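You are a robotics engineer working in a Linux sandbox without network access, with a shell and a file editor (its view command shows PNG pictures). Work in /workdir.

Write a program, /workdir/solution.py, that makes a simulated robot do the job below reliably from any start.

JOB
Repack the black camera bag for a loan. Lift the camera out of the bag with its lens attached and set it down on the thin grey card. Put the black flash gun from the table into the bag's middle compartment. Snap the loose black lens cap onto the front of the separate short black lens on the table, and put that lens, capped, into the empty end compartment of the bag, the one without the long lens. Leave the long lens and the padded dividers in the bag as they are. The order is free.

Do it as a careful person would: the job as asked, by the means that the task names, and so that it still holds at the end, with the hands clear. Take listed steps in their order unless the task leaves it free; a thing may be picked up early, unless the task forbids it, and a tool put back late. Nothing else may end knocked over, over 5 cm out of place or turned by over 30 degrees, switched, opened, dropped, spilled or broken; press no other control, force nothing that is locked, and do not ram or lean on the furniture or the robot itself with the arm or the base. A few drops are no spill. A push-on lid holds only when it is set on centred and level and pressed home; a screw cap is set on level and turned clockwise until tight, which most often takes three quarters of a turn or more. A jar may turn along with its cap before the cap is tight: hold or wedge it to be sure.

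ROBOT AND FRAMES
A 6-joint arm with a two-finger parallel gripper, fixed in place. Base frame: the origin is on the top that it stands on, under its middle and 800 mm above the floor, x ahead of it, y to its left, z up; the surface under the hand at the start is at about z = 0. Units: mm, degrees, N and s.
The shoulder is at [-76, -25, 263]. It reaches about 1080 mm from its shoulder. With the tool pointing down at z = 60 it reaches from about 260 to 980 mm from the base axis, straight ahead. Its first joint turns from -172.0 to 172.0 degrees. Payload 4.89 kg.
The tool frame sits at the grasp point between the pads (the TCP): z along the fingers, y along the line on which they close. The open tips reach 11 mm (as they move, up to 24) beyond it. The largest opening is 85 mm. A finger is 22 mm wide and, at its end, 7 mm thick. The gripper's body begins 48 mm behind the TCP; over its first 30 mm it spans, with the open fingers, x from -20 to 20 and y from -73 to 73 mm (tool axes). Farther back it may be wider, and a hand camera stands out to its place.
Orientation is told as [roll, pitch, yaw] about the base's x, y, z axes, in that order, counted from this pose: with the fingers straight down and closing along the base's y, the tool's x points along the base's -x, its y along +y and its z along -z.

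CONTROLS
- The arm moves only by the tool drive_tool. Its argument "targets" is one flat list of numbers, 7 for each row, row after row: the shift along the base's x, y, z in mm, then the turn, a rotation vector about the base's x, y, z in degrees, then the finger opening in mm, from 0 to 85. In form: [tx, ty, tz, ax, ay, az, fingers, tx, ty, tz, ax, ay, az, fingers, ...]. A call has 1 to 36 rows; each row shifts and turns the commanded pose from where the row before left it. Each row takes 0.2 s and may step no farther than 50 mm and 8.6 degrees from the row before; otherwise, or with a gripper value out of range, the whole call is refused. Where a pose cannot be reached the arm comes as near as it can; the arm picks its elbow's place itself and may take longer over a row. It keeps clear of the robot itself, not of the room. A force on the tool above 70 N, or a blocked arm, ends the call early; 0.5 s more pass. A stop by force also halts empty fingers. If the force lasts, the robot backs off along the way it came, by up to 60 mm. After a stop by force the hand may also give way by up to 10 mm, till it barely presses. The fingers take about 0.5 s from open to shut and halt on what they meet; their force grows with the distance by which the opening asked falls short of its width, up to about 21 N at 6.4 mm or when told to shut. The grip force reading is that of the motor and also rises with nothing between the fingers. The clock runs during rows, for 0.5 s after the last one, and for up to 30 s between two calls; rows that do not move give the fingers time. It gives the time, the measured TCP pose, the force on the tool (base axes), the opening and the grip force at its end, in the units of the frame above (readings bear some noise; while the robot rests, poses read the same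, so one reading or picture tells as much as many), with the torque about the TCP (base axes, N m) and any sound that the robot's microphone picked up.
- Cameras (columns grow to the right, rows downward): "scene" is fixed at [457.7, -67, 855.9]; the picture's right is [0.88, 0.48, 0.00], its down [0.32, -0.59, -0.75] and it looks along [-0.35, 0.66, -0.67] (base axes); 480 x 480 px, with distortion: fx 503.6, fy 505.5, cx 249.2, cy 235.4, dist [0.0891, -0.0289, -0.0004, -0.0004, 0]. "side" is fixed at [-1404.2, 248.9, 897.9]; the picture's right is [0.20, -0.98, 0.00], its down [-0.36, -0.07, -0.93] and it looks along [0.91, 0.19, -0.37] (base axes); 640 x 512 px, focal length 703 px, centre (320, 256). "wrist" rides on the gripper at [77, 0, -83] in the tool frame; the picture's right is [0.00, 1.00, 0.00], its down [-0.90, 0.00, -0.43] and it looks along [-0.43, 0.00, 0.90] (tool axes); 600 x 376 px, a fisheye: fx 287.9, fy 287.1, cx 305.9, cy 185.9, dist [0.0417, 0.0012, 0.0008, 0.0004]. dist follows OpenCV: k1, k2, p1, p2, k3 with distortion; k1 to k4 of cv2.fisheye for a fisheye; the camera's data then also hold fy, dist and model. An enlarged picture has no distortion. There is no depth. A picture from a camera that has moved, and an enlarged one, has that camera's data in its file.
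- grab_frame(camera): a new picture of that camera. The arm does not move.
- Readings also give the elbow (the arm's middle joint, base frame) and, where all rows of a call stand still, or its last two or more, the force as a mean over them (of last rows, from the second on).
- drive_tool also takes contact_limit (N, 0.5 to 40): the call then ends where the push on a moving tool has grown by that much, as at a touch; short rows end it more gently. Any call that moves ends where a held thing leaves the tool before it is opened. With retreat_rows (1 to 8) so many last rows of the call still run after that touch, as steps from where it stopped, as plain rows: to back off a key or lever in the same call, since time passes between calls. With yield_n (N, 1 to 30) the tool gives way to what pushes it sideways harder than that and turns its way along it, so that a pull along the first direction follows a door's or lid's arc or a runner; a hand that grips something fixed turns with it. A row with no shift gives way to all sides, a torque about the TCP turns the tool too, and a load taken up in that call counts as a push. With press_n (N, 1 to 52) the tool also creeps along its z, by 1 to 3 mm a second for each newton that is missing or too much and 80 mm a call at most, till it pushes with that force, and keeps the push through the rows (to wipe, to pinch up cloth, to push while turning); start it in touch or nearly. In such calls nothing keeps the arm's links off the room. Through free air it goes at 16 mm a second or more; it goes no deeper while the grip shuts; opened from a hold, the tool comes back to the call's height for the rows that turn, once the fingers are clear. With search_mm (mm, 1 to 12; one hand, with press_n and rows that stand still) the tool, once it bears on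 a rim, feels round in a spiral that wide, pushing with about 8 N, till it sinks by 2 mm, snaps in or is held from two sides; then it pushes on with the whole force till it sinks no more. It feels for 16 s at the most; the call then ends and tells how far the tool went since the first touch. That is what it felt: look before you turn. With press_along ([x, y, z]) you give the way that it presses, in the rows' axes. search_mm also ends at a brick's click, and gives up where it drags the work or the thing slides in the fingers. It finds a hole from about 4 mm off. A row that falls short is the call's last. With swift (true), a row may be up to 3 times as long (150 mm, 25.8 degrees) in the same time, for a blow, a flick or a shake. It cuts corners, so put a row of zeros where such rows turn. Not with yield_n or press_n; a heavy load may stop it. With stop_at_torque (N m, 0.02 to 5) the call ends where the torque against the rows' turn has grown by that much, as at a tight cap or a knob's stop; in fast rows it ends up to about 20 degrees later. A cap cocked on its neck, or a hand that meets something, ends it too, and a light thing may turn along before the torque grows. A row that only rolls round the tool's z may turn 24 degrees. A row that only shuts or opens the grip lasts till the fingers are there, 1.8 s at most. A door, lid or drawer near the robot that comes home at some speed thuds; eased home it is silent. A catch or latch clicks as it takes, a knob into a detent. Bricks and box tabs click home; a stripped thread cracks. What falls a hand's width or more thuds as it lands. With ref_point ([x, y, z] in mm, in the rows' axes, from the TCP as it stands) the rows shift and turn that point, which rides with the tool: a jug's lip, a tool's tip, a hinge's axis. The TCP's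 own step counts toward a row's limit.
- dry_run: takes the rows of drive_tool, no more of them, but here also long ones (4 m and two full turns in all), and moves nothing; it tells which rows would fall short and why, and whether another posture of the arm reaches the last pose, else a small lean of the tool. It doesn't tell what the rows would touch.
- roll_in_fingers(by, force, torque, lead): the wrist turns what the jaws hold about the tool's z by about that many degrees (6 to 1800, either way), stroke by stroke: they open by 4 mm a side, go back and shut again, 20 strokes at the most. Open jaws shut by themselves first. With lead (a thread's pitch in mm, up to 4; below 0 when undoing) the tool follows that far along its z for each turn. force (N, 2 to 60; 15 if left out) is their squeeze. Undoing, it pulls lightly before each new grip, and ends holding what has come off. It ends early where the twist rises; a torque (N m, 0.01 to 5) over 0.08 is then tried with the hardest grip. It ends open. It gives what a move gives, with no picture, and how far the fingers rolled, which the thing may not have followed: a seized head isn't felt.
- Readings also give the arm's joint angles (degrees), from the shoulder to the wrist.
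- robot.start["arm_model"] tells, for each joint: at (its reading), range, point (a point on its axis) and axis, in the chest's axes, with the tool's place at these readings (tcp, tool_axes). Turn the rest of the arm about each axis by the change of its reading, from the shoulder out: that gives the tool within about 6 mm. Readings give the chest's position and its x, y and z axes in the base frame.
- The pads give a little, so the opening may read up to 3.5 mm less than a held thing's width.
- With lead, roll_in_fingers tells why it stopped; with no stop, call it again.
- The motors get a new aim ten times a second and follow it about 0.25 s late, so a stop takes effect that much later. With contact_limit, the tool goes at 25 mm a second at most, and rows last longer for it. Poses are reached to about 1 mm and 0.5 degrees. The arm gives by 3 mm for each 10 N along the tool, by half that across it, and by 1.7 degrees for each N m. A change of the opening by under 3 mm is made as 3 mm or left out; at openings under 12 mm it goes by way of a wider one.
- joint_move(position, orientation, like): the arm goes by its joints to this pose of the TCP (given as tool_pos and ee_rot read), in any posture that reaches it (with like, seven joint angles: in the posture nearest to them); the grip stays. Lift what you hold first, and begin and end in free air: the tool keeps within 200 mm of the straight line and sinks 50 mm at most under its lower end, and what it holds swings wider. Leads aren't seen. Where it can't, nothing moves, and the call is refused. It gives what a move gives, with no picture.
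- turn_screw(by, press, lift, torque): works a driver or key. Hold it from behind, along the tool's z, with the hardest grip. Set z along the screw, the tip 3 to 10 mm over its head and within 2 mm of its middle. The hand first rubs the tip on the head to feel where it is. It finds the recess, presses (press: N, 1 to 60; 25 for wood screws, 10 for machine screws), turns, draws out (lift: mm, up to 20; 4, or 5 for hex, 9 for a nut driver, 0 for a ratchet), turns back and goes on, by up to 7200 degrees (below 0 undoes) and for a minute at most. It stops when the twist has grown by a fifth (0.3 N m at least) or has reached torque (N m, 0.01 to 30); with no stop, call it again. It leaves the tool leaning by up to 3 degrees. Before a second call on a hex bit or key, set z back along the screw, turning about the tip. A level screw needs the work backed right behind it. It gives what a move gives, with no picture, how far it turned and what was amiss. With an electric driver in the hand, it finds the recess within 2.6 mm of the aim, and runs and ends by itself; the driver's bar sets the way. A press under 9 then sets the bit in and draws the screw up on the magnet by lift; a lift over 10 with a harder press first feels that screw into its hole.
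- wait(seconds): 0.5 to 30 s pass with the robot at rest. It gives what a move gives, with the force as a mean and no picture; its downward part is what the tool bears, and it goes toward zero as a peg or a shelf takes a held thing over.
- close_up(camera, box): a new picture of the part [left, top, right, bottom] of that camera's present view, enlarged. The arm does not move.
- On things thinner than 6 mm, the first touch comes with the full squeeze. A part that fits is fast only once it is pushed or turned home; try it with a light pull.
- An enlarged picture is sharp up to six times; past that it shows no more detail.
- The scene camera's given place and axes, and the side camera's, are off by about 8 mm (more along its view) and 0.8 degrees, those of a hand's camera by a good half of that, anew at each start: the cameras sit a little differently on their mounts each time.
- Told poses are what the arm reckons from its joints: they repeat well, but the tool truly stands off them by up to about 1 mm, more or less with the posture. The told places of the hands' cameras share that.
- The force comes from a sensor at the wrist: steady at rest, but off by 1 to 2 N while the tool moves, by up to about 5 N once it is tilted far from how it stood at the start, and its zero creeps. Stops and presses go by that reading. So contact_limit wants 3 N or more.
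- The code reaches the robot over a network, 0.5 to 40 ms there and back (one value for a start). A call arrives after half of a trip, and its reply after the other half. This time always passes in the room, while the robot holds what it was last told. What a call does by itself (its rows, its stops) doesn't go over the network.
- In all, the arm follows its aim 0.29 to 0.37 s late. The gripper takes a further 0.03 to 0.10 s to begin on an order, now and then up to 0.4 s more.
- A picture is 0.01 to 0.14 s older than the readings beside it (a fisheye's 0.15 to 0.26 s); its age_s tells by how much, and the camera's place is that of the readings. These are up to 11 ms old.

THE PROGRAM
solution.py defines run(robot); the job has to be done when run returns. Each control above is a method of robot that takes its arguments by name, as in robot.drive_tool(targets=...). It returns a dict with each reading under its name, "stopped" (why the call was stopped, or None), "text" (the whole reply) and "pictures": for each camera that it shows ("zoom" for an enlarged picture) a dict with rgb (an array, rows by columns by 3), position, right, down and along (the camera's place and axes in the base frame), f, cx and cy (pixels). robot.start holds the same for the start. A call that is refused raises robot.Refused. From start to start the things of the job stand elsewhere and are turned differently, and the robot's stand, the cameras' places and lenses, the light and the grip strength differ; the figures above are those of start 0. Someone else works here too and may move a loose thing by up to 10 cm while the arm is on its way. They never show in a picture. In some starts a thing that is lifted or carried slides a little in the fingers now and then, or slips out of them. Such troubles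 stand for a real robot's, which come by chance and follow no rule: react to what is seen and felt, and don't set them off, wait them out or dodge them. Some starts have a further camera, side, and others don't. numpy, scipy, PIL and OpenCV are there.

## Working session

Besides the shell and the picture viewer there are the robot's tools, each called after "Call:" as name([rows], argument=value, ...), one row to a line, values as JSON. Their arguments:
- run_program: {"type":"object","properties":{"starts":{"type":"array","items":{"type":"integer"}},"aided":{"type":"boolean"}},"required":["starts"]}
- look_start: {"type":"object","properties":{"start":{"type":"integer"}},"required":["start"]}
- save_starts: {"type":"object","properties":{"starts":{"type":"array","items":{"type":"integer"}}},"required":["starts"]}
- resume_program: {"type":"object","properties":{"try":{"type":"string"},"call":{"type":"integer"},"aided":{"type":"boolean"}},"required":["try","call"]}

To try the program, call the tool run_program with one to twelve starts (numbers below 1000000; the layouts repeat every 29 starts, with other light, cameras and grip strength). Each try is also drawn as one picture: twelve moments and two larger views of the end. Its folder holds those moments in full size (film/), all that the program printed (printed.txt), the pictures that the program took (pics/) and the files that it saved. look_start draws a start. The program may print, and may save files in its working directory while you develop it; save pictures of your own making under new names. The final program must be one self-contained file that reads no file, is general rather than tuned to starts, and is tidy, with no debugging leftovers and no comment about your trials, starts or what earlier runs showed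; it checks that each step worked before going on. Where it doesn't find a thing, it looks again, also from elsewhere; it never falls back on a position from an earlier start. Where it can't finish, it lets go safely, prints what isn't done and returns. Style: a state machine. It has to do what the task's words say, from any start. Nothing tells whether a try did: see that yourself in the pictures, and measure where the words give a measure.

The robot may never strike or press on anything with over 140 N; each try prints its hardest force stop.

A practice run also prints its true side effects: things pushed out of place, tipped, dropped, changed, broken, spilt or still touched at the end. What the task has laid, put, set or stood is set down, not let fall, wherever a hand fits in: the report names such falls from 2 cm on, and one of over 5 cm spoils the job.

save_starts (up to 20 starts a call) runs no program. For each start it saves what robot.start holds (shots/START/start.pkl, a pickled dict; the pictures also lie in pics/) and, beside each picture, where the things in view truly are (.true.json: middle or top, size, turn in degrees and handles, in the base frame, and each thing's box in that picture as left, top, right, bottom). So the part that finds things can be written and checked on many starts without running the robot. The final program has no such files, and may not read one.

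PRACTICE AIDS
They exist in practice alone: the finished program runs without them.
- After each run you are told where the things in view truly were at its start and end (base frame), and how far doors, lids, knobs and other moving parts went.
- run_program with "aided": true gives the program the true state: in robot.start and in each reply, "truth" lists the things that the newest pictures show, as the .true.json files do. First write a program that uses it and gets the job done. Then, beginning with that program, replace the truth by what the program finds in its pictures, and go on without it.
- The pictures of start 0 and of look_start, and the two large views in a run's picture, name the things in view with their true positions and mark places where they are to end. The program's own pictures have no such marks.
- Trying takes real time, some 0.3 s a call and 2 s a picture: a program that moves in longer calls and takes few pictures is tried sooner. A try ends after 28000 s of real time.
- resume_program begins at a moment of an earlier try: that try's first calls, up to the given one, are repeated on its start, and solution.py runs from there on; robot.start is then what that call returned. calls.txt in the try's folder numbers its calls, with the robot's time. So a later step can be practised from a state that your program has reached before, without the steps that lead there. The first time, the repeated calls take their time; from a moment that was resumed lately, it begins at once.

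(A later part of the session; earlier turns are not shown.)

Call:
run_program(starts=[3006,3007,3008,3009,3010,3011,3012,3013,3014,3015,3016,3017])

```text
start 3006: the program ran to its end; ended at 193 s after 97 calls; force stops 0; side effects: none; picture: runs/045_start3006/film.png
truly, at the start (base frame, mm): reflex camera middle [267.0, 805.0, 74.0], turned -139.0 degrees; grey card middle [83.0, 755.0, 1.0], turned -100.0 degrees; flash gun middle [2.0, 917.0, 30.0], turned -56.0 degrees; fixed telephoto lens middle [231.0, 419.0, 42.0], turned 88.0 degrees; zip pull middle [341.0, 593.0, 231.0], turned -84.0 degrees; zip pull middle [416.0, 641.0, 205.0], turned -70.0 degrees
truly, at the end (base frame, mm): reflex camera middle [83.0, 738.0, 64.0], turned -77.0 degrees; grey card middle [83.0, 755.0, 1.0], turned -100.0 degrees; flash gun middle [349.0, 807.0, 41.0], turned 111.0 degrees; fixed telephoto lens middle [327.0, 692.0, 53.0], turned 92.0 degrees; tablet strap middle [422.0, 813.0, 196.0], its own corners [[389.0, 824.0, 127.0], [393.0, 779.0, 127.0], [450.0, 801.0, 259.0], [460.0, 842.0, 268.0]], 55% lying open; zip pull middle [341.0, 593.0, 230.0], turned -84.0 degrees; zip pull middle [416.0, 641.0, 205.0], turned -70.0 degrees; camera bag middle [335.0, 819.0, 138.0]; fifty-five millimetre lens cap middle [327.0, 692.0, 97.0], turned -86.0 degrees; right padded divider middle [324.0, 758.0, 77.0], turned -90.0 degrees; zip pull middle [350.0, 1008.0, 233.0], turned 81.0 degrees; flash battery door middle [362.0, 806.0, 72.0], turned to -0.0 degrees (shut 0.0, open 120.0); right divider tab middle [238.0, 752.0, 75.0], turned to 0.1 degrees (shut -70.0, open 70.0); focus ring middle [327.0, 692.0, 62.0], turned to 0.0 degrees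 (shut 0.0, open 150.0); right divider front hook tape middle [226.0, 755.0, 75.0], turned to -0.1 degrees (shut -25.0, open 25.0); left padded divider middle [320.0, 871.0, 77.0], turned -90.0 degrees
truly, parts that move: card door turns from 0 (shut) to 120 (open) degrees: -0 at the start, -0 to -0 on the way, -0 at the end; battery door turns from 0 (shut) to 110 (open) degrees: 0 at the start, 0 to 0 on the way, 0 at the end; right divider tab turns from -70 (shut) to 70 (open) degrees: 0 at the start, -1.6 to 0.6 on the way, 0.1 at the end; zoom ring turns from 0 (shut) to 70 (open) degrees: 0 at the start, 0 to 0.3 on the way, 0.2 at the end; mode dial turns from 0 (shut) to 180 (open) degrees: 0 at the start, 0 to 0 on the way, 0 at the end; focus ring turns from 0 (shut) to 150 (open) degrees: 0 at the start, 0 to 0 on the way, 0 at the end; fixed telephoto aperture ring turns from 0 (shut) to 45 (open) degrees: 0 at the start, 0 to 0 on the way, 0 at the end; zoom sleeve slides from 0 (shut) to -30 (open) mm: -0 at the start, -0.3 to -0 on the way, -0.3 at the end
The bag is repacked.

start 3007: the program ran to its end; ended at 190 s after 96 calls; force stops 0; side effects: none; picture: runs/045_start3007/film.png
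truly, at the start (base frame, mm): reflex camera middle [793.0, 416.0, 74.0], turned 176.0 degrees; grey card middle [485.0, 597.0, 1.0], turned -37.0 degrees; flash gun middle [685.0, 682.0, 30.0], turned -101.0 degrees; fixed telephoto lens middle [480.0, 120.0, 42.0], turned 25.0 degrees
truly, at the end (base frame, mm): reflex camera middle [473.0, 581.0, 64.0], turned -119.0 degrees; grey card middle [485.0, 597.0, 1.0], turned -37.0 degrees; flash gun middle [850.0, 356.0, 41.0], turned 69.0 degrees; fixed telephoto lens middle [754.0, 294.0, 53.0], turned 34.0 degrees; tablet strap middle [908.0, 312.0, 196.0], its own corners [[894.0, 343.0, 127.0], [864.0, 309.0, 127.0], [919.0, 284.0, 259.0], [956.0, 306.0, 268.0]], 55% lying open; zip pull middle [696.0, 214.0, 230.0], turned -129.0 degrees; zip pull middle [783.0, 194.0, 205.0], turned -115.0 degrees; camera bag middle [851.0, 377.0, 138.0]; fifty-five millimetre lens cap middle [754.0, 294.0, 98.0], turned -126.0 degrees; right padded divider middle [801.0, 343.0, 77.0], turned -135.0 degrees; zip pull middle [996.0, 501.0, 233.0], turned 36.0 degrees; flash battery door middle [859.0, 346.0, 72.0], turned to -0.0 degrees (shut 0.0, open 120.0); right divider tab middle [736.0, 399.0, 75.0], turned to 0.1 degrees (shut -70.0, open 70.0); right divider front hook tape middle [729.0, 410.0, 75.0], turned to -0.1 degrees (shut -25.0, open 25.0); focus ring middle [754.0, 294.0, 62.0], turned to 0.0 degrees (shut 0.0, open 150.0); left padded divider middle [877.0, 425.0, 77.0], turned -135.0 degrees
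truly, parts that move: card door turns from 0 (shut) to 120 (open) degrees: -0 at the start, -0 to -0 on the way, -0 at the end; battery door turns from 0 (shut) to 110 (open) degrees: 0 at the start, 0 to 0 on the way, 0 at the end; camera power switch turns from 0 (shut) to 35 (open) degrees: 0 at the start, 0 to 0 on the way, 0 at the end; mode dial turns from 0 (shut) to 180 (open) degrees: 0 at the start, 0 to 0 on the way, 0 at the end; right divider tab turns from -70 (shut) to 70 (open) degrees: 0 at the start, -2.7 to 0.1 on the way, 0.1 at the end; focus ring turns from 0 (shut) to 150 (open) degrees: 0 at the start, 0 to 0 on the way, 0 at the end; fixed telephoto aperture ring turns from 0 (shut) to 45 (open) degrees: 0 at the start, 0 to 0 on the way, 0 at the end; zoom ring turns from 0 (shut) to 70 (open) degrees: 0 at the start, 0 to 0.2 on the way, 0.1 at the end
The bag is repacked.

start 3008: the program ran to its end; ended at 223 s after 110 calls; force stops 0; side effects: none; picture: runs/045_start3008/film.png
truly, at the start (base frame, mm): reflex camera middle [758.0, 380.0, 74.0], turned 176.0 degrees; grey card middle [385.0, 452.0, 1.0], turned -123.0 degrees; flash gun middle [649.0, 647.0, 30.0], turned -101.0 degrees; fixed telephoto lens middle [404.0, 123.0, 42.0], turned 9.0 degrees; zip pull middle [661.0, 179.0, 231.0], turned -129.0 degrees
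truly, at the end (base frame, mm): reflex camera middle [369.0, 461.0, 64.0], turned 154.0 degrees; grey card middle [385.0, 452.0, 1.0], turned -123.0 degrees; flash gun middle [818.0, 324.0, 41.0], turned 62.0 degrees; fixed telephoto lens middle [718.0, 259.0, 53.0], turned 13.0 degrees; tablet strap middle [873.0, 276.0, 196.0], its own corners [[858.0, 308.0, 128.0], [829.0, 273.0, 128.0], [884.0, 249.0, 259.0], [921.0, 270.0, 268.0]], 57% lying open; zip pull middle [661.0, 179.0, 231.0], turned -129.0 degrees; zip pull middle [747.0, 159.0, 205.0], turned -115.0 degrees; camera bag middle [816.0, 342.0, 138.0]; fifty-five millimetre lens cap middle [718.0, 259.0, 98.0], turned -134.0 degrees; right padded divider middle [765.0, 307.0, 77.0], turned -135.0 degrees; zip pull middle [960.0, 465.0, 234.0], turned 36.0 degrees; flash battery door middle [827.0, 314.0, 73.0], turned to -0.0 degrees (shut 0.0, open 120.0); right divider tab middle [700.0, 364.0, 75.0], turned to 0.1 degrees (shut -70.0, open 70.0); right divider front hook tape middle [694.0, 374.0, 75.0], turned to -0.1 degrees (shut -25.0, open 25.0); focus ring middle [718.0, 259.0, 62.0], turned to 0.2 degrees (shut 0.0, open 150.0); left padded divider middle [842.0, 390.0, 77.0], turned -135.0 degrees
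truly, parts that move: card door turns from 0 (shut) to 120 (open) degrees: -0 at the start, -0 to -0 on the way, -0 at the end; battery door turns from 0 (shut) to 110 (open) degrees: 0 at the start, 0 to 0 on the way, 0 at the end; camera power switch turns from 0 (shut) to 35 (open) degrees: 0 at the start, 0 to 0 on the way, 0 at the end; mode dial turns from 0 (shut) to 180 (open) degrees: 0 at the start, 0 to 0 on the way, 0 at the end; right divider tab turns from -70 (shut) to 70 (open) degrees: 0 at the start, -1.3 to 0.3 on the way, 0.1 at the end; zoom ring turns from 0 (shut) to 70 (open) degrees: 0 at the start, 0 to 0.2 on the way, 0.2 at the end; focus ring turns from 0 (shut) to 150 (open) degrees: 0 at the start, 0 to 0.2 on the way, 0.2 at the end; fixed telephoto aperture ring turns from 0 (shut) to 45 (open) degrees: 0 at the start, 0 to 0 on the way, 0 at the end
Setback in LIFT_CAMERA: the camera slipped out of the fingers
The bag is repacked.

start 3009: the program ran to its end; ended at 265 s after 130 calls; force stops 0; side effects: none; picture: runs/045_start3009/film.png
truly, at the start (base frame, mm): reflex camera middle [793.0, 416.0, 74.0], turned 176.0 degrees; grey card middle [361.0, 482.0, 1.0], turned -57.0 degrees; flash gun middle [685.0, 682.0, 30.0], turned -101.0 degrees; fixed telephoto lens middle [465.0, 129.0, 42.0], turned -79.0 degrees; zip pull middle [696.0, 214.0, 231.0], turned -129.0 degrees
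truly, at the end (base frame, mm): reflex camera middle [338.0, 473.0, 64.0], turned -139.0 degrees; grey card middle [361.0, 482.0, 1.0], turned -57.0 degrees; flash gun middle [853.0, 359.0, 41.0], turned 69.0 degrees; fixed telephoto lens middle [753.0, 293.0, 53.0], turned -125.0 degrees; tablet strap middle [908.0, 312.0, 196.0], its own corners [[893.0, 343.0, 128.0], [864.0, 309.0, 128.0], [919.0, 284.0, 259.0], [956.0, 306.0, 268.0]], 55% lying open; zip pull middle [696.0, 215.0, 231.0], turned -129.0 degrees; zip pull middle [783.0, 195.0, 205.0], turned -115.0 degrees; camera bag middle [851.0, 378.0, 138.0]; fifty-five millimetre lens cap middle [753.0, 293.0, 98.0], turned 180.0 degrees; right padded divider middle [801.0, 343.0, 77.0], turned -135.0 degrees; zip pull middle [995.0, 501.0, 234.0], turned 36.0 degrees; flash battery door middle [862.0, 350.0, 72.0], turned to -0.0 degrees (shut 0.0, open 120.0); right divider tab middle [736.0, 399.0, 75.0], turned to -0.0 degrees (shut -70.0, open 70.0); right divider front hook tape middle [729.0, 410.0, 75.0], turned to 0.0 degrees (shut -25.0, open 25.0); focus ring middle [753.0, 293.0, 62.0], turned to 1.2 degrees (shut 0.0, open 150.0); left padded divider middle [877.0, 425.0, 77.0], turned -135.0 degrees
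truly, parts that move: card door turns from 0 (shut) to 120 (open) degrees: -0 at the start, -0 to -0 on the way, -0 at the end; battery door turns from 0 (shut) to 110 (open) degrees: 0 at the start, 0 to 0 on the way, 0 at the end; right divider tab turns from -70 (shut) to 70 (open) degrees: 0 at the start, -0.2 to 0 on the way, -0 at the end; zoom ring turns from 0 (shut) to 70 (open) degrees: 0 at the start, 0 to 0.1 on the way, 0.1 at the end; mode dial turns from 0 (shut) to 180 (open) degrees: 0 at the start, 0 to 0 on the way, 0 at the end; focus ring turns from 0 (shut) to 150 (open) degrees: 0 at the start, 0 to 1.3 on the way, 1.2 at the end; fixed telephoto aperture ring turns from 0 (shut) to 45 (open) degrees: 0 at the start, 0 to 0 on the way, 0 at the end; zoom sleeve slides from 0 (shut) to -30 (open) mm: -0 at the start, -0.3 to -0 on the way, -0.3 at the end
Setback in STOW_LENS: the short lens slipped out of the fingers
The bag is repacked.

start 3010: the program ran to its end; ended at 190 s after 96 calls; force stops 0; side effects: none; picture: runs/045_start3010/film.png
truly, at the start (base frame, mm): reflex camera middle [267.0, 805.0, 74.0], turned -139.0 degrees; grey card middle [29.0, 636.0, 1.0], turned -92.0 degrees; flash gun middle [2.0, 917.0, 30.0], turned -56.0 degrees; fixed telephoto lens middle [265.0, 416.0, 42.0], turned 45.0 degrees
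truly, at the end (base frame, mm): reflex camera middle [11.0, 631.0, 64.0], turned -159.0 degrees; grey card middle [29.0, 636.0, 1.0], turned -92.0 degrees; flash gun middle [349.0, 808.0, 41.0], turned 112.0 degrees; fixed telephoto lens middle [326.0, 690.0, 53.0], turned 32.0 degrees; tablet strap middle [422.0, 813.0, 196.0], its own corners [[389.0, 824.0, 127.0], [393.0, 779.0, 127.0], [449.0, 801.0, 259.0], [460.0, 842.0, 268.0]], 57% lying open; zip pull middle [341.0, 594.0, 230.0], turned -84.0 degrees; zip pull middle [416.0, 641.0, 205.0], turned -70.0 degrees; camera bag middle [335.0, 819.0, 138.0]; fifty-five millimetre lens cap middle [326.0, 690.0, 98.0], turned -102.0 degrees; right padded divider middle [324.0, 758.0, 77.0], turned -90.0 degrees; zip pull middle [350.0, 1008.0, 233.0], turned 81.0 degrees; flash battery door middle [362.0, 808.0, 72.0], turned to -0.0 degrees (shut 0.0, open 120.0); right divider tab middle [238.0, 752.0, 75.0], turned to 0.0 degrees (shut -70.0, open 70.0); focus ring middle [326.0, 690.0, 62.0], turned to 0.0 degrees (shut 0.0, open 150.0); right divider front hook tape middle [226.0, 755.0, 75.0], turned to -0.0 degrees (shut -25.0, open 25.0); left padded divider middle [320.0, 871.0, 77.0], turned -90.0 degrees
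truly, parts that move: card door turns from 0 (shut) to 120 (open) degrees: -0 at the start, -0 to -0 on the way, -0 at the end; battery door turns from 0 (shut) to 110 (open) degrees: 0 at the start, 0 to 0 on the way, 0 at the end; mode dial turns from 0 (shut) to 180 (open) degrees: 0 at the start, 0 to 0 on the way, 0 at the end; right divider tab turns from -70 (shut) to 70 (open) degrees: 0 at the start, -0.9 to 0.5 on the way, 0 at the end; zoom ring turns from 0 (shut) to 70 (open) degrees: 0 at the start, 0 to 0.1 on the way, 0.1 at the end; focus ring turns from 0 (shut) to 150 (open) degrees: 0 at the start, 0 to 0 on the way, 0 at the end; fixed telephoto aperture ring turns from 0 (shut) to 45 (open) degrees: 0 at the start, 0 to 0 on the way, 0 at the end; battery door latch slides from 0 (shut) to 4 (open) mm: 0 at the start, 0 to 0 on the way, 0 at the end
The bag is repacked.

start 3011: the program ran to its end; ended at 262 s after 138 calls; force stops 0; side effects: none; picture: runs/045_start3011/film.png
truly, at the start (base frame, mm): reflex camera middle [758.0, 380.0, 74.0], turned 176.0 degrees; grey card middle [479.0, 590.0, 1.0], turned 134.0 degrees; flash gun middle [649.0, 647.0, 30.0], turned -101.0 degrees; fixed telephoto lens middle [441.0, 112.0, 42.0], turned -174.0 degrees; zip pull middle [661.0, 179.0, 231.0], turned -129.0 degrees
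truly, at the end (base frame, mm): reflex camera middle [464.0, 580.0, 64.0], turned -129.0 degrees; grey card middle [479.0, 590.0, 1.0], turned 134.0 degrees; flash gun middle [819.0, 325.0, 41.0], turned 65.0 degrees; fixed telephoto lens middle [719.0, 258.0, 53.0], turned 79.0 degrees; tablet strap middle [873.0, 276.0, 196.0], its own corners [[858.0, 308.0, 127.0], [829.0, 273.0, 127.0], [884.0, 249.0, 259.0], [921.0, 270.0, 268.0]], 57% lying open; zip pull middle [661.0, 179.0, 230.0], turned -129.0 degrees; zip pull middle [747.0, 159.0, 205.0], turned -115.0 degrees; camera bag middle [816.0, 342.0, 138.0]; fifty-five millimetre lens cap middle [719.0, 258.0, 98.0], turned 118.0 degrees; right padded divider middle [765.0, 307.0, 77.0], turned -135.0 degrees; zip pull middle [960.0, 465.0, 233.0], turned 36.0 degrees; flash battery door middle [827.0, 315.0, 72.0], turned to -0.0 degrees (shut 0.0, open 120.0); right divider tab middle [700.0, 364.0, 75.0], turned to -0.1 degrees (shut -70.0, open 70.0); right divider front hook tape middle [694.0, 374.0, 75.0], turned to 0.1 degrees (shut -25.0, open 25.0); focus ring middle [719.0, 258.0, 62.0], turned to 0.3 degrees (shut 0.0, open 150.0); left padded divider middle [842.0, 390.0, 77.0], turned -135.0 degrees
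truly, parts that move: card door turns from 0 (shut) to 120 (open) degrees: -0 at the start, -0 to -0 on the way, -0 at the end; battery door turns from 0 (shut) to 110 (open) degrees: 0 at the start, 0 to 0 on the way, 0 at the end; right divider tab turns from -70 (shut) to 70 (open) degrees: 0 at the start, -1.1 to 0 on the way, -0.1 at the end; zoom ring turns from 0 (shut) to 70 (open) degrees: 0 at the start, 0 to 0.2 on the way, 0.1 at the end; mode dial turns from 0 (shut) to 180 (open) degrees: 0 at the start, 0 to 0 on the way, 0 at the end; focus ring turns from 0 (shut) to 150 (open) degrees: 0 at the start, 0 to 0.3 on the way, 0.3 at the end; fixed telephoto aperture ring turns from 0 (shut) to 45 (open) degrees: 0 at the start, 0 to 0 on the way, 0 at the end; flash lock wheel turns from 0 (shut) to 120 (open) degrees: 0 at the start, 0 to 0 on the way, 0 at the end
Setback in STOW_LENS: the short lens slipped out of the fingers
Setback in PICK_FLASH: the flash gun slipped out of the fingers
The bag is repacked.

start 3012: the program ran to its end; ended at 195 s after 94 calls; force stops 0; side effects: none; picture: runs/045_start3012/film.png
truly, at the start (base frame, mm): reflex camera middle [758.0, 380.0, 74.0], turned 176.0 degrees; grey card middle [312.0, 423.0, 1.0], turned -135.0 degrees; flash gun middle [649.0, 647.0, 30.0], turned -101.0 degrees; fixed telephoto lens middle [424.0, 138.0, 42.0], turned 13.0 degrees
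truly, at the end (base frame, mm): reflex camera middle [298.0, 433.0, 64.0], turned 157.0 degrees; grey card middle [312.0, 423.0, 1.0], turned -135.0 degrees; flash gun middle [816.0, 322.0, 41.0], turned 68.0 degrees; fixed telephoto lens middle [719.0, 259.0, 53.0], turned 17.0 degrees; tablet strap middle [873.0, 276.0, 196.0], its own corners [[858.0, 308.0, 127.0], [829.0, 273.0, 127.0], [884.0, 249.0, 259.0], [921.0, 270.0, 268.0]], 55% lying open; zip pull middle [661.0, 179.0, 230.0], turned -129.0 degrees; zip pull middle [747.0, 159.0, 205.0], turned -115.0 degrees; camera bag middle [816.0, 342.0, 138.0]; fifty-five millimetre lens cap middle [719.0, 259.0, 98.0], turned -131.0 degrees; right padded divider middle [765.0, 307.0, 77.0], turned -135.0 degrees; zip pull middle [960.0, 465.0, 233.0], turned 36.0 degrees; flash battery door middle [825.0, 313.0, 72.0], turned to -0.0 degrees (shut 0.0, open 120.0); right divider tab middle [700.0, 364.0, 75.0], turned to 0.1 degrees (shut -70.0, open 70.0); right divider front hook tape middle [694.0, 374.0, 75.0], turned to -0.1 degrees (shut -25.0, open 25.0); focus ring middle [719.0, 259.0, 62.0], turned to 0.4 degrees (shut 0.0, open 150.0); left padded divider middle [842.0, 390.0, 77.0], turned -135.0 degrees
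truly, parts that move: card door turns from 0 (shut) to 120 (open) degrees: -0 at the start, -0 to -0 on the way, -0 at the end; battery door turns from 0 (shut) to 110 (open) degrees: 0 at the start, 0 to 0 on the way, 0 at the end; camera power switch turns from 0 (shut) to 35 (open) degrees: 0 at the start, 0 to 0 on the way, 0 at the end; mode dial turns from 0 (shut) to 180 (open) degrees: 0 at the start, 0 to 0 on the way, 0 at the end; right divider tab turns from -70 (shut) to 70 (open) degrees: 0 at the start, -2.7 to 0.1 on the way, 0.1 at the end; zoom ring turns from 0 (shut) to 70 (open) degrees: 0 at the start, 0 to 0.2 on the way, 0.2 at the end; focus ring turns from 0 (shut) to 150 (open) degrees: 0 at the start, 0 to 0.4 on the way, 0.4 at the end; fixed telephoto aperture ring turns from 0 (shut) to 45 (open) degrees: 0 at the start, 0 to 0 on the way, 0 at the end
The bag is repacked.

start 3013: the program ran to its end; ended at 195 s after 96 calls; force stops 0; side effects: none; picture: runs/045_start3013/film.png
truly, at the start (base frame, mm): reflex camera middle [793.0, 416.0, 74.0], turned 176.0 degrees; grey card middle [310.0, 431.0, 1.0], turned -15.0 degrees; flash gun middle [685.0, 682.0, 30.0], turned -101.0 degrees; fixed telephoto lens middle [466.0, 156.0, 42.0], turned 57.0 degrees; zip pull middle [696.0, 214.0, 231.0], turned -129.0 degrees; zip pull middle [783.0, 194.0, 205.0], turned -115.0 degrees; focus ring middle [466.0, 156.0, 51.0], turned to 0.0 degrees (shut 0.0, open 150.0)
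truly, at the end (base frame, mm): reflex camera middle [304.0, 415.0, 64.0], turned -98.0 degrees; grey card middle [310.0, 431.0, 1.0], turned -15.0 degrees; flash gun middle [854.0, 359.0, 41.0], turned 65.0 degrees; fixed telephoto lens middle [755.0, 294.0, 53.0], turned 60.0 degrees; tablet strap middle [908.0, 312.0, 196.0], its own corners [[894.0, 343.0, 127.0], [864.0, 309.0, 127.0], [919.0, 284.0, 259.0], [956.0, 305.0, 268.0]], 55% lying open; zip pull middle [696.0, 214.0, 230.0], turned -129.0 degrees; zip pull middle [783.0, 194.0, 205.0], turned -115.0 degrees; camera bag middle [851.0, 377.0, 138.0]; fifty-five millimetre lens cap middle [755.0, 294.0, 97.0], turned -132.0 degrees; right padded divider middle [801.0, 343.0, 77.0], turned -135.0 degrees; zip pull middle [996.0, 500.0, 233.0], turned 36.0 degrees; flash battery door middle [863.0, 350.0, 72.0], turned to -0.0 degrees (shut 0.0, open 120.0); right divider tab middle [736.0, 399.0, 75.0], turned to -0.0 degrees (shut -70.0, open 70.0); focus ring middle [755.0, 294.0, 62.0], turned to 0.0 degrees (shut 0.0, open 150.0); right divider front hook tape middle [729.0, 409.0, 75.0], turned to 0.0 degrees (shut -25.0, open 25.0); left padded divider middle [877.0, 425.0, 77.0], turned -135.0 degrees
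truly, parts that move: focus ring turns from 0 (shut) to 150 (open) degrees: 0 at the start, 0 to 0 on the way, 0 at the end; card door turns from 0 (shut) to 120 (open) degrees: -0 at the start, -0 to -0 on the way, -0 at the end; battery door turns from 0 (shut) to 110 (open) degrees: 0 at the start, 0 to 0 on the way, 0 at the end; right divider tab turns from -70 (shut) to 70 (open) degrees: 0 at the start, -1.5 to 0 on the way, -0 at the end; zoom ring turns from 0 (shut) to 70 (open) degrees: 0 at the start, 0 to 0.3 on the way, 0.2 at the end; mode dial turns from 0 (shut) to 180 (open) degrees: 0 at the start, 0 to 0 on the way, 0 at the end; fixed telephoto aperture ring turns from 0 (shut) to 45 (open) degrees: 0 at the start, 0 to 0 on the way, 0 at the end; zoom sleeve slides from 0 (shut) to -30 (open) mm: -0 at the start, -0.3 to -0 on the way, -0.3 at the end
The bag is repacked.

start 3014: the program ran to its end; ended at 193 s after 96 calls; force stops 0; side effects: none; picture: runs/045_start3014/film.png
truly, at the start (base frame, mm): reflex camera middle [793.0, 416.0, 74.0], turned 176.0 degrees; grey card middle [310.0, 428.0, 1.0], turned -78.0 degrees; flash gun middle [685.0, 682.0, 30.0], turned -101.0 degrees; fixed telephoto lens middle [498.0, 181.0, 42.0], turned -28.0 degrees
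truly, at the end (base frame, mm): reflex camera middle [295.0, 423.0, 64.0], turned -158.0 degrees; grey card middle [310.0, 428.0, 1.0], turned -78.0 degrees; flash gun middle [852.0, 358.0, 41.0], turned 65.0 degrees; fixed telephoto lens middle [754.0, 294.0, 53.0], turned -25.0 degrees; tablet strap middle [908.0, 312.0, 196.0], its own corners [[894.0, 343.0, 127.0], [864.0, 309.0, 127.0], [919.0, 284.0, 259.0], [956.0, 305.0, 268.0]], 55% lying open; zip pull middle [696.0, 214.0, 230.0], turned -129.0 degrees; zip pull middle [783.0, 194.0, 205.0], turned -115.0 degrees; camera bag middle [851.0, 377.0, 138.0]; fifty-five millimetre lens cap middle [754.0, 294.0, 98.0], turned -132.0 degrees; right padded divider middle [801.0, 343.0, 77.0], turned -135.0 degrees; zip pull middle [996.0, 500.0, 233.0], turned 36.0 degrees; flash battery door middle [862.0, 349.0, 72.0], turned to -0.0 degrees (shut 0.0, open 120.0); right divider tab middle [736.0, 399.0, 75.0], turned to 0.0 degrees (shut -70.0, open 70.0); focus ring middle [754.0, 294.0, 62.0], turned to 0.0 degrees (shut 0.0, open 150.0); right divider front hook tape middle [729.0, 410.0, 75.0], turned to -0.0 degrees (shut -25.0, open 25.0); left padded divider middle [877.0, 425.0, 77.0], turned -135.0 degrees
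truly, parts that move: card door turns from 0 (shut) to 120 (open) degrees: -0 at the start, -0 to -0 on the way, -0 at the end; battery door turns from 0 (shut) to 110 (open) degrees: 0 at the start, 0 to 0 on the way, 0 at the end; right divider tab turns from -70 (shut) to 70 (open) degrees: 0 at the start, -1.7 to 0.5 on the way, 0 at the end; zoom ring turns from 0 (shut) to 70 (open) degrees: 0 at the start, 0 to 0.2 on the way, 0.2 at the end; mode dial turns from 0 (shut) to 180 (open) degrees: 0 at the start, 0 to 0 on the way, 0 at the end; focus ring turns from 0 (shut) to 150 (open) degrees: 0 at the start, 0 to 0 on the way, 0 at the end; fixed telephoto aperture ring turns from 0 (shut) to 45 (open) degrees: 0 at the start, 0 to 0 on the way, 0 at the end; battery door latch slides from 0 (shut) to 4 (open) mm: 0 at the start, 0 to 0 on the way, 0 at the end
The bag is repacked.

start 3015: the program ran to its end; ended at 231 s after 109 calls; force stops 0; side effects: none; picture: runs/045_start3015/film.png
truly, at the start (base frame, mm): reflex camera middle [758.0, 380.0, 74.0], turned 176.0 degrees; grey card middle [385.0, 475.0, 1.0], turned 132.0 degrees; flash gun middle [649.0, 647.0, 30.0], turned -101.0 degrees; fixed telephoto lens middle [438.0, 73.0, 42.0], turned -178.0 degrees; zip pull middle [661.0, 179.0, 231.0], turned -129.0 degrees; zip pull middle [588.0, 288.0, 60.0], turned 146.0 degrees; card door middle [736.0, 391.0, 136.0], turned to -0.0 degrees (shut 0.0, open 120.0); zip pull middle [747.0, 159.0, 205.0], turned -115.0 degrees; zip pull middle [601.0, 191.0, 49.0], turned -136.0 degrees
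truly, at the end (base frame, mm): reflex camera middle [372.0, 462.0, 64.0], turned -130.0 degrees; grey card middle [385.0, 475.0, 1.0], turned 132.0 degrees; flash gun middle [815.0, 321.0, 41.0], turned 67.0 degrees; fixed telephoto lens middle [718.0, 256.0, 53.0], turned -176.0 degrees; tablet strap middle [873.0, 276.0, 196.0], its own corners [[858.0, 308.0, 127.0], [829.0, 273.0, 127.0], [884.0, 249.0, 259.0], [921.0, 270.0, 268.0]], 55% lying open; zip pull middle [661.0, 179.0, 230.0], turned -129.0 degrees; zip pull middle [747.0, 159.0, 205.0], turned -115.0 degrees; camera bag middle [816.0, 342.0, 138.0]; fifty-five millimetre lens cap middle [718.0, 256.0, 98.0], turned -128.0 degrees; right padded divider middle [765.0, 307.0, 77.0], turned -135.0 degrees; zip pull middle [960.0, 465.0, 233.0], turned 36.0 degrees; flash battery door middle [823.0, 312.0, 72.0], turned to -0.0 degrees (shut 0.0, open 120.0); right divider tab middle [701.0, 364.0, 74.0], turned to -2.2 degrees (shut -70.0, open 70.0); focus ring middle [718.0, 256.0, 62.0], turned to 0.0 degrees (shut 0.0, open 150.0); right divider front hook tape middle [695.0, 374.0, 74.0], turned to 2.7 degrees (shut -25.0, open 25.0); left padded divider middle [842.0, 390.0, 77.0], turned -135.0 degrees
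truly, parts that move: card door turns from 0 (shut) to 120 (open) degrees: -0 at the start, -0 to -0 on the way, -0 at the end; battery door turns from 0 (shut) to 110 (open) degrees: 0 at the start, 0 to 0 on the way, 0 at the end; zoom ring turns from 0 (shut) to 70 (open) degrees: 0 at the start, 0 to 0.3 on the way, 0.3 at the end; zoom sleeve slides from 0 (shut) to -30 (open) mm: -0 at the start, -0.3 to -0 on the way, -0.3 at the end; mode dial turns from 0 (shut) to 180 (open) degrees: 0 at the start, 0 to 0 on the way, 0 at the end; right divider tab turns from -70 (shut) to 70 (open) degrees: 0 at the start, -2.4 to 0 on the way, -2.2 at the end; focus ring turns from 0 (shut) to 150 (open) degrees: 0 at the start, 0 to 0 on the way, 0 at the end; fixed telephoto aperture ring turns from 0 (shut) to 45 (open) degrees: 0 at the start, 0 to 0 on the way, 0 at the end
Setback in LIFT_CAMERA: the camera slipped out of the fingers
The bag is repacked.

start 3016: the program ran to its end; ended at 189 s after 95 calls; force stops 0; side effects: none; picture: runs/045_start3016/film.png
truly, at the start (base frame, mm): reflex camera middle [267.0, 805.0, 74.0], turned -139.0 degrees; grey card middle [52.0, 722.0, 1.0], turned 179.0 degrees; flash gun middle [2.0, 917.0, 30.0], turned -56.0 degrees; fixed telephoto lens middle [261.0, 385.0, 42.0], turned 111.0 degrees; right bag compartment top [328.0, 667.0, 12.0], turned -90.0 degrees; zip pull middle [341.0, 594.0, 231.0], turned -84.0 degrees
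truly, at the end (base frame, mm): reflex camera middle [52.0, 704.0, 64.0], turned -83.0 degrees; grey card middle [52.0, 722.0, 1.0], turned 179.0 degrees; flash gun middle [344.0, 807.0, 41.0], turned 112.0 degrees; fixed telephoto lens middle [325.0, 694.0, 53.0], turned 115.0 degrees; tablet strap middle [422.0, 813.0, 196.0], its own corners [[389.0, 824.0, 127.0], [393.0, 779.0, 127.0], [449.0, 801.0, 259.0], [460.0, 842.0, 268.0]], 57% lying open; zip pull middle [341.0, 594.0, 230.0], turned -84.0 degrees; zip pull middle [416.0, 641.0, 205.0], turned -70.0 degrees; camera bag middle [335.0, 819.0, 138.0]; fifty-five millimetre lens cap middle [325.0, 694.0, 97.0], turned -86.0 degrees; right padded divider middle [324.0, 758.0, 77.0], turned -90.0 degrees; zip pull middle [350.0, 1008.0, 233.0], turned 81.0 degrees; flash battery door middle [357.0, 807.0, 72.0], turned to -0.0 degrees (shut 0.0, open 120.0); right divider tab middle [238.0, 752.0, 75.0], turned to -0.0 degrees (shut -70.0, open 70.0); focus ring middle [325.0, 694.0, 62.0], turned to 0.7 degrees (shut 0.0, open 150.0); right divider front hook tape middle [226.0, 755.0, 75.0], turned to 0.0 degrees (shut -25.0, open 25.0); left padded divider middle [320.0, 871.0, 77.0], turned -90.0 degrees
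truly, parts that move: card door turns from 0 (shut) to 120 (open) degrees: -0 at the start, -0 to -0 on the way, -0 at the end; battery door turns from 0 (shut) to 110 (open) degrees: 0 at the start, 0 to 0 on the way, 0 at the end; mode dial turns from 0 (shut) to 180 (open) degrees: 0 at the start, 0 to 0 on the way, 0 at the end; right divider tab turns from -70 (shut) to 70 (open) degrees: 0 at the start, -0.8 to 0 on the way, -0 at the end; zoom ring turns from 0 (shut) to 70 (open) degrees: 0 at the start, 0 to 0.1 on the way, 0.1 at the end; focus ring turns from 0 (shut) to 150 (open) degrees: 0 at the start, 0 to 0.7 on the way, 0.7 at the end; fixed telephoto aperture ring turns from 0 (shut) to 45 (open) degrees: 0 at the start, 0 to 0 on the way, 0 at the end; battery door latch slides from 0 (shut) to 4 (open) mm: 0 at the start, 0 to 0 on the way, 0 at the end
The bag is repacked.

start 3017: the program ran to its end; ended at 189 s after 94 calls; force stops 0; side effects: none; picture: runs/045_start3017/film.png
truly, at the start (base frame, mm): reflex camera middle [793.0, 416.0, 74.0], turned 176.0 degrees; grey card middle [463.0, 585.0, 1.0], turned 170.0 degrees; flash gun middle [685.0, 682.0, 30.0], turned -101.0 degrees; fixed telephoto lens middle [519.0, 156.0, 42.0], turned 179.0 degrees
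truly, at the end (base frame, mm): reflex camera middle [461.0, 568.0, 64.0], turned -91.0 degrees; grey card middle [463.0, 585.0, 1.0], turned 170.0 degrees; flash gun middle [851.0, 356.0, 41.0], turned 62.0 degrees; fixed telephoto lens middle [755.0, 294.0, 53.0], turned 166.0 degrees; tablet strap middle [908.0, 312.0, 195.0], its own corners [[893.0, 343.0, 127.0], [864.0, 309.0, 127.0], [919.0, 284.0, 258.0], [956.0, 306.0, 268.0]], 55% lying open; zip pull middle [696.0, 214.0, 230.0], turned -129.0 degrees; zip pull middle [783.0, 194.0, 204.0], turned -115.0 degrees; camera bag middle [851.0, 378.0, 137.0]; fifty-five millimetre lens cap middle [755.0, 294.0, 97.0], turned -148.0 degrees; right padded divider middle [801.0, 343.0, 77.0], turned -135.0 degrees; zip pull middle [996.0, 501.0, 233.0], turned 36.0 degrees; flash battery door middle [860.0, 347.0, 72.0], turned to -0.0 degrees (shut 0.0, open 120.0); right divider tab middle [736.0, 399.0, 75.0], turned to 0.0 degrees (shut -70.0, open 70.0); focus ring middle [755.0, 294.0, 62.0], turned to 0.0 degrees (shut 0.0, open 150.0); right divider front hook tape middle [729.0, 410.0, 75.0], turned to -0.0 degrees (shut -25.0, open 25.0); left padded divider middle [877.0, 425.0, 77.0], turned -135.0 degrees
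truly, parts that move: card door turns from 0 (shut) to 120 (open) degrees: -0 at the start, -0 to -0 on the way, -0 at the end; battery door turns from 0 (shut) to 110 (open) degrees: 0 at the start, 0 to 0 on the way, 0 at the end; right divider tab turns from -70 (shut) to 70 (open) degrees: 0 at the start, -1.4 to 0 on the way, 0 at the end; right divider front hook tape turns from -25 (shut) to 25 (open) degrees: -0 at the start, -0 to 1.1 on the way, -0 at the end; zoom ring turns from 0 (shut) to 70 (open) degrees: 0 at the start, 0 to 0.1 on the way, 0.1 at the end; mode dial turns from 0 (shut) to 180 (open) degrees: 0 at the start, 0 to 0 on the way, 0 at the end; focus ring turns from 0 (shut) to 150 (open) degrees: 0 at the start, 0 to 0 on the way, 0 at the end; fixed telephoto aperture ring turns from 0 (shut) to 45 (open) degrees: 0 at the start, 0 to 0 on the way, 0 at the end
The bag is repacked.
```

```bash
cd /workdir && cp solution.py dev/good_045.py; ls start0/pics shots | head -30; python3 - <<'E'
import json,glob
seen={}
for f in glob.glob('shots/*/pics/*.true.json')+glob.glob('shots/*/*.true.json')+glob.glob('start0/pics/*.true.json'):
    d=json.load(open(f))
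    items=d if isinstance(d,list) else sum([v for v in d.values() if isinstance(v,list)],[])
    for t in items:
        if isinstance(t,dict): seen.setdefault(t.get('name'),t)
for k,t in seen.items():
    if k and ('goal' in k or 'reflex' in k or 'grey card' in k or 'compartment' in k): print(json.dumps(t)[:420])
print(list(seen))
E
```

```text
shots:
0
1
10
11
12
13
14
15
16
17
18
19
2
20
21
22
23
24
25
26
27
28
3
4
5
6
7
8
9
{"name": "reflex camera", "centre": [793.0, 416.0, 74.0], "size": [123.0, 84.0, 70.0], "yaw": 176.0, "tilt": 90, "foot_top_z": [12.0, 135.0], "box": [395, 269, 407, 282]}
{"name": "grey card", "centre": [509.0, 540.0, 1.0], "size": [130.0, 180.0, 2.0], "yaw": 81.0, "tilt": 0, "foot_top_z": [0.0, 2.0], "box": [428, 72, 510, 166]}
{"name": "right bag compartment", "top": [739.0, 275.0, 12.0], "size": [124.0, 132.0], "yaw": -135.0}
['reflex camera', 'grey card', 'flash gun', 'fixed telephoto lens', 'right bag compartment', 'zip pull', 'focus ring', 'fixed telephoto aperture ring', 'card door', 'right divider tab', 'fifty-five millimetre lens cap', 'battery door']
```

```bash
cd /workdir && ls start0 start0/* shots/0 shots/0/* | head -40; ls | head -30; ls runs/045_start3017 runs/045_start3017/film; python3 - <<'E'
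import pickle
L=pickle.load(open('runs/044_start2006/log.pkl','rb'))
import json
for k,t in L[-1]['truth'].items():
    if any(w in k for w in('goal','reflex','compart','flash gun','telephoto lens')): print(json.dumps(t)[:300])
print(list(L[-1]['truth']))
E
```

```text
shots/0/start.pkl

shots/0:
pics
start.pkl

shots/0/pics:
000_scene.json
000_scene.png
000_scene.true.json
000_side.json
000_side.png
000_side.true.json
000_wrist.json
000_wrist.png
000_wrist.true.json

start0:
pics

start0/pics:
000_scene.json
000_scene.png
000_side.json
000_side.png
000_wrist.json
000_wrist.png
dev
pics
runs
shots
solution.py
start0
runs/045_start3017:
calls.txt
film
film.png
pics
printed.txt
solution.py

runs/045_start3017/film:
00_0s.png
01_20s.png
02_30s.png
03_47s.png
04_64s.png
05_77s.png
06_97s.png
07_108s.png
08_123s.png
09_152s.png
10_173s.png
11_189s.png
{"name": "reflex camera", "centre": [511.0, 553.0, 64.0], "size": [123.0, 84.0, 70.0], "yaw": 145.0, "tilt": 90, "foot_top_z": [2.0, 125.0]}
{"name": "flash gun", "centre": [850.0, 361.0, 41.0], "size": [60.0, 38.0, 100.0], "yaw": 64.0, "tilt": 90, "foot_top_z": [11.0, 71.0]}
{"name": "fixed telephoto lens", "centre": [754.0, 295.0, 53.0], "size": [60.0, 60.0, 84.0], "yaw": -126.0, "tilt": 0, "foot_top_z": [11.0, 95.0]}
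{"name": "middle bag compartment", "top": [828.0, 390.0, 11.0], "size": [88.0, 164.0], "yaw": -135.0}
['reflex camera', 'grey card', 'flash gun', 'fixed telephoto lens', 'camera bag', 'zip pull', 'zoom sleeve', 'left divider tab', 'tablet strap', 'long zoom lens', 'right divider tab', 'flash battery door', 'left padded divider', 'right padded divider', 'flash lock wheel', 'fifty-five millimetre lens cap', 'focus ring', 'shoulder strap', 'middle bag compartment', 'right divider front hook tape', 'left divider front hook tape', 'card door', 'battery door', 'camera power switch', 'flash head', 'zoom ring', 'shutter button', 'flash test button', 'standard zoom lens', 'camera battery', 'memory card', 'fixed telephoto aperture ring', 'padded bag liner']
```

Call:
look_start(start=0)

```text
time_s: 0.0
tool_pos: [-162.7, 473.5, 444.8]
ee_rot: [0.0, 0.0, -0.1]
contact_force: [0.0, 0.0, 0.0]
torque: [0.0, 0.0, 0.0]
opening: 85.3
grip_force: 0.0
joint angles: [100.4, 1.9, 0.0, 88.2, 90.1, 90.0, 100.4]
elbow: [50.9, 13.2, 688.0]
chest position: [0.1, 0.1, 263.2]
chest axes: [[1.0, -0.0002, 0.0], [0.0002, 1.0, 0.0], [0.0, 0.0, 1.0]]
pictures: runs/046_start0/pics/000_scene.png, runs/046_start0/pics/000_wrist.png, runs/046_start0/pics/000_side.png
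```

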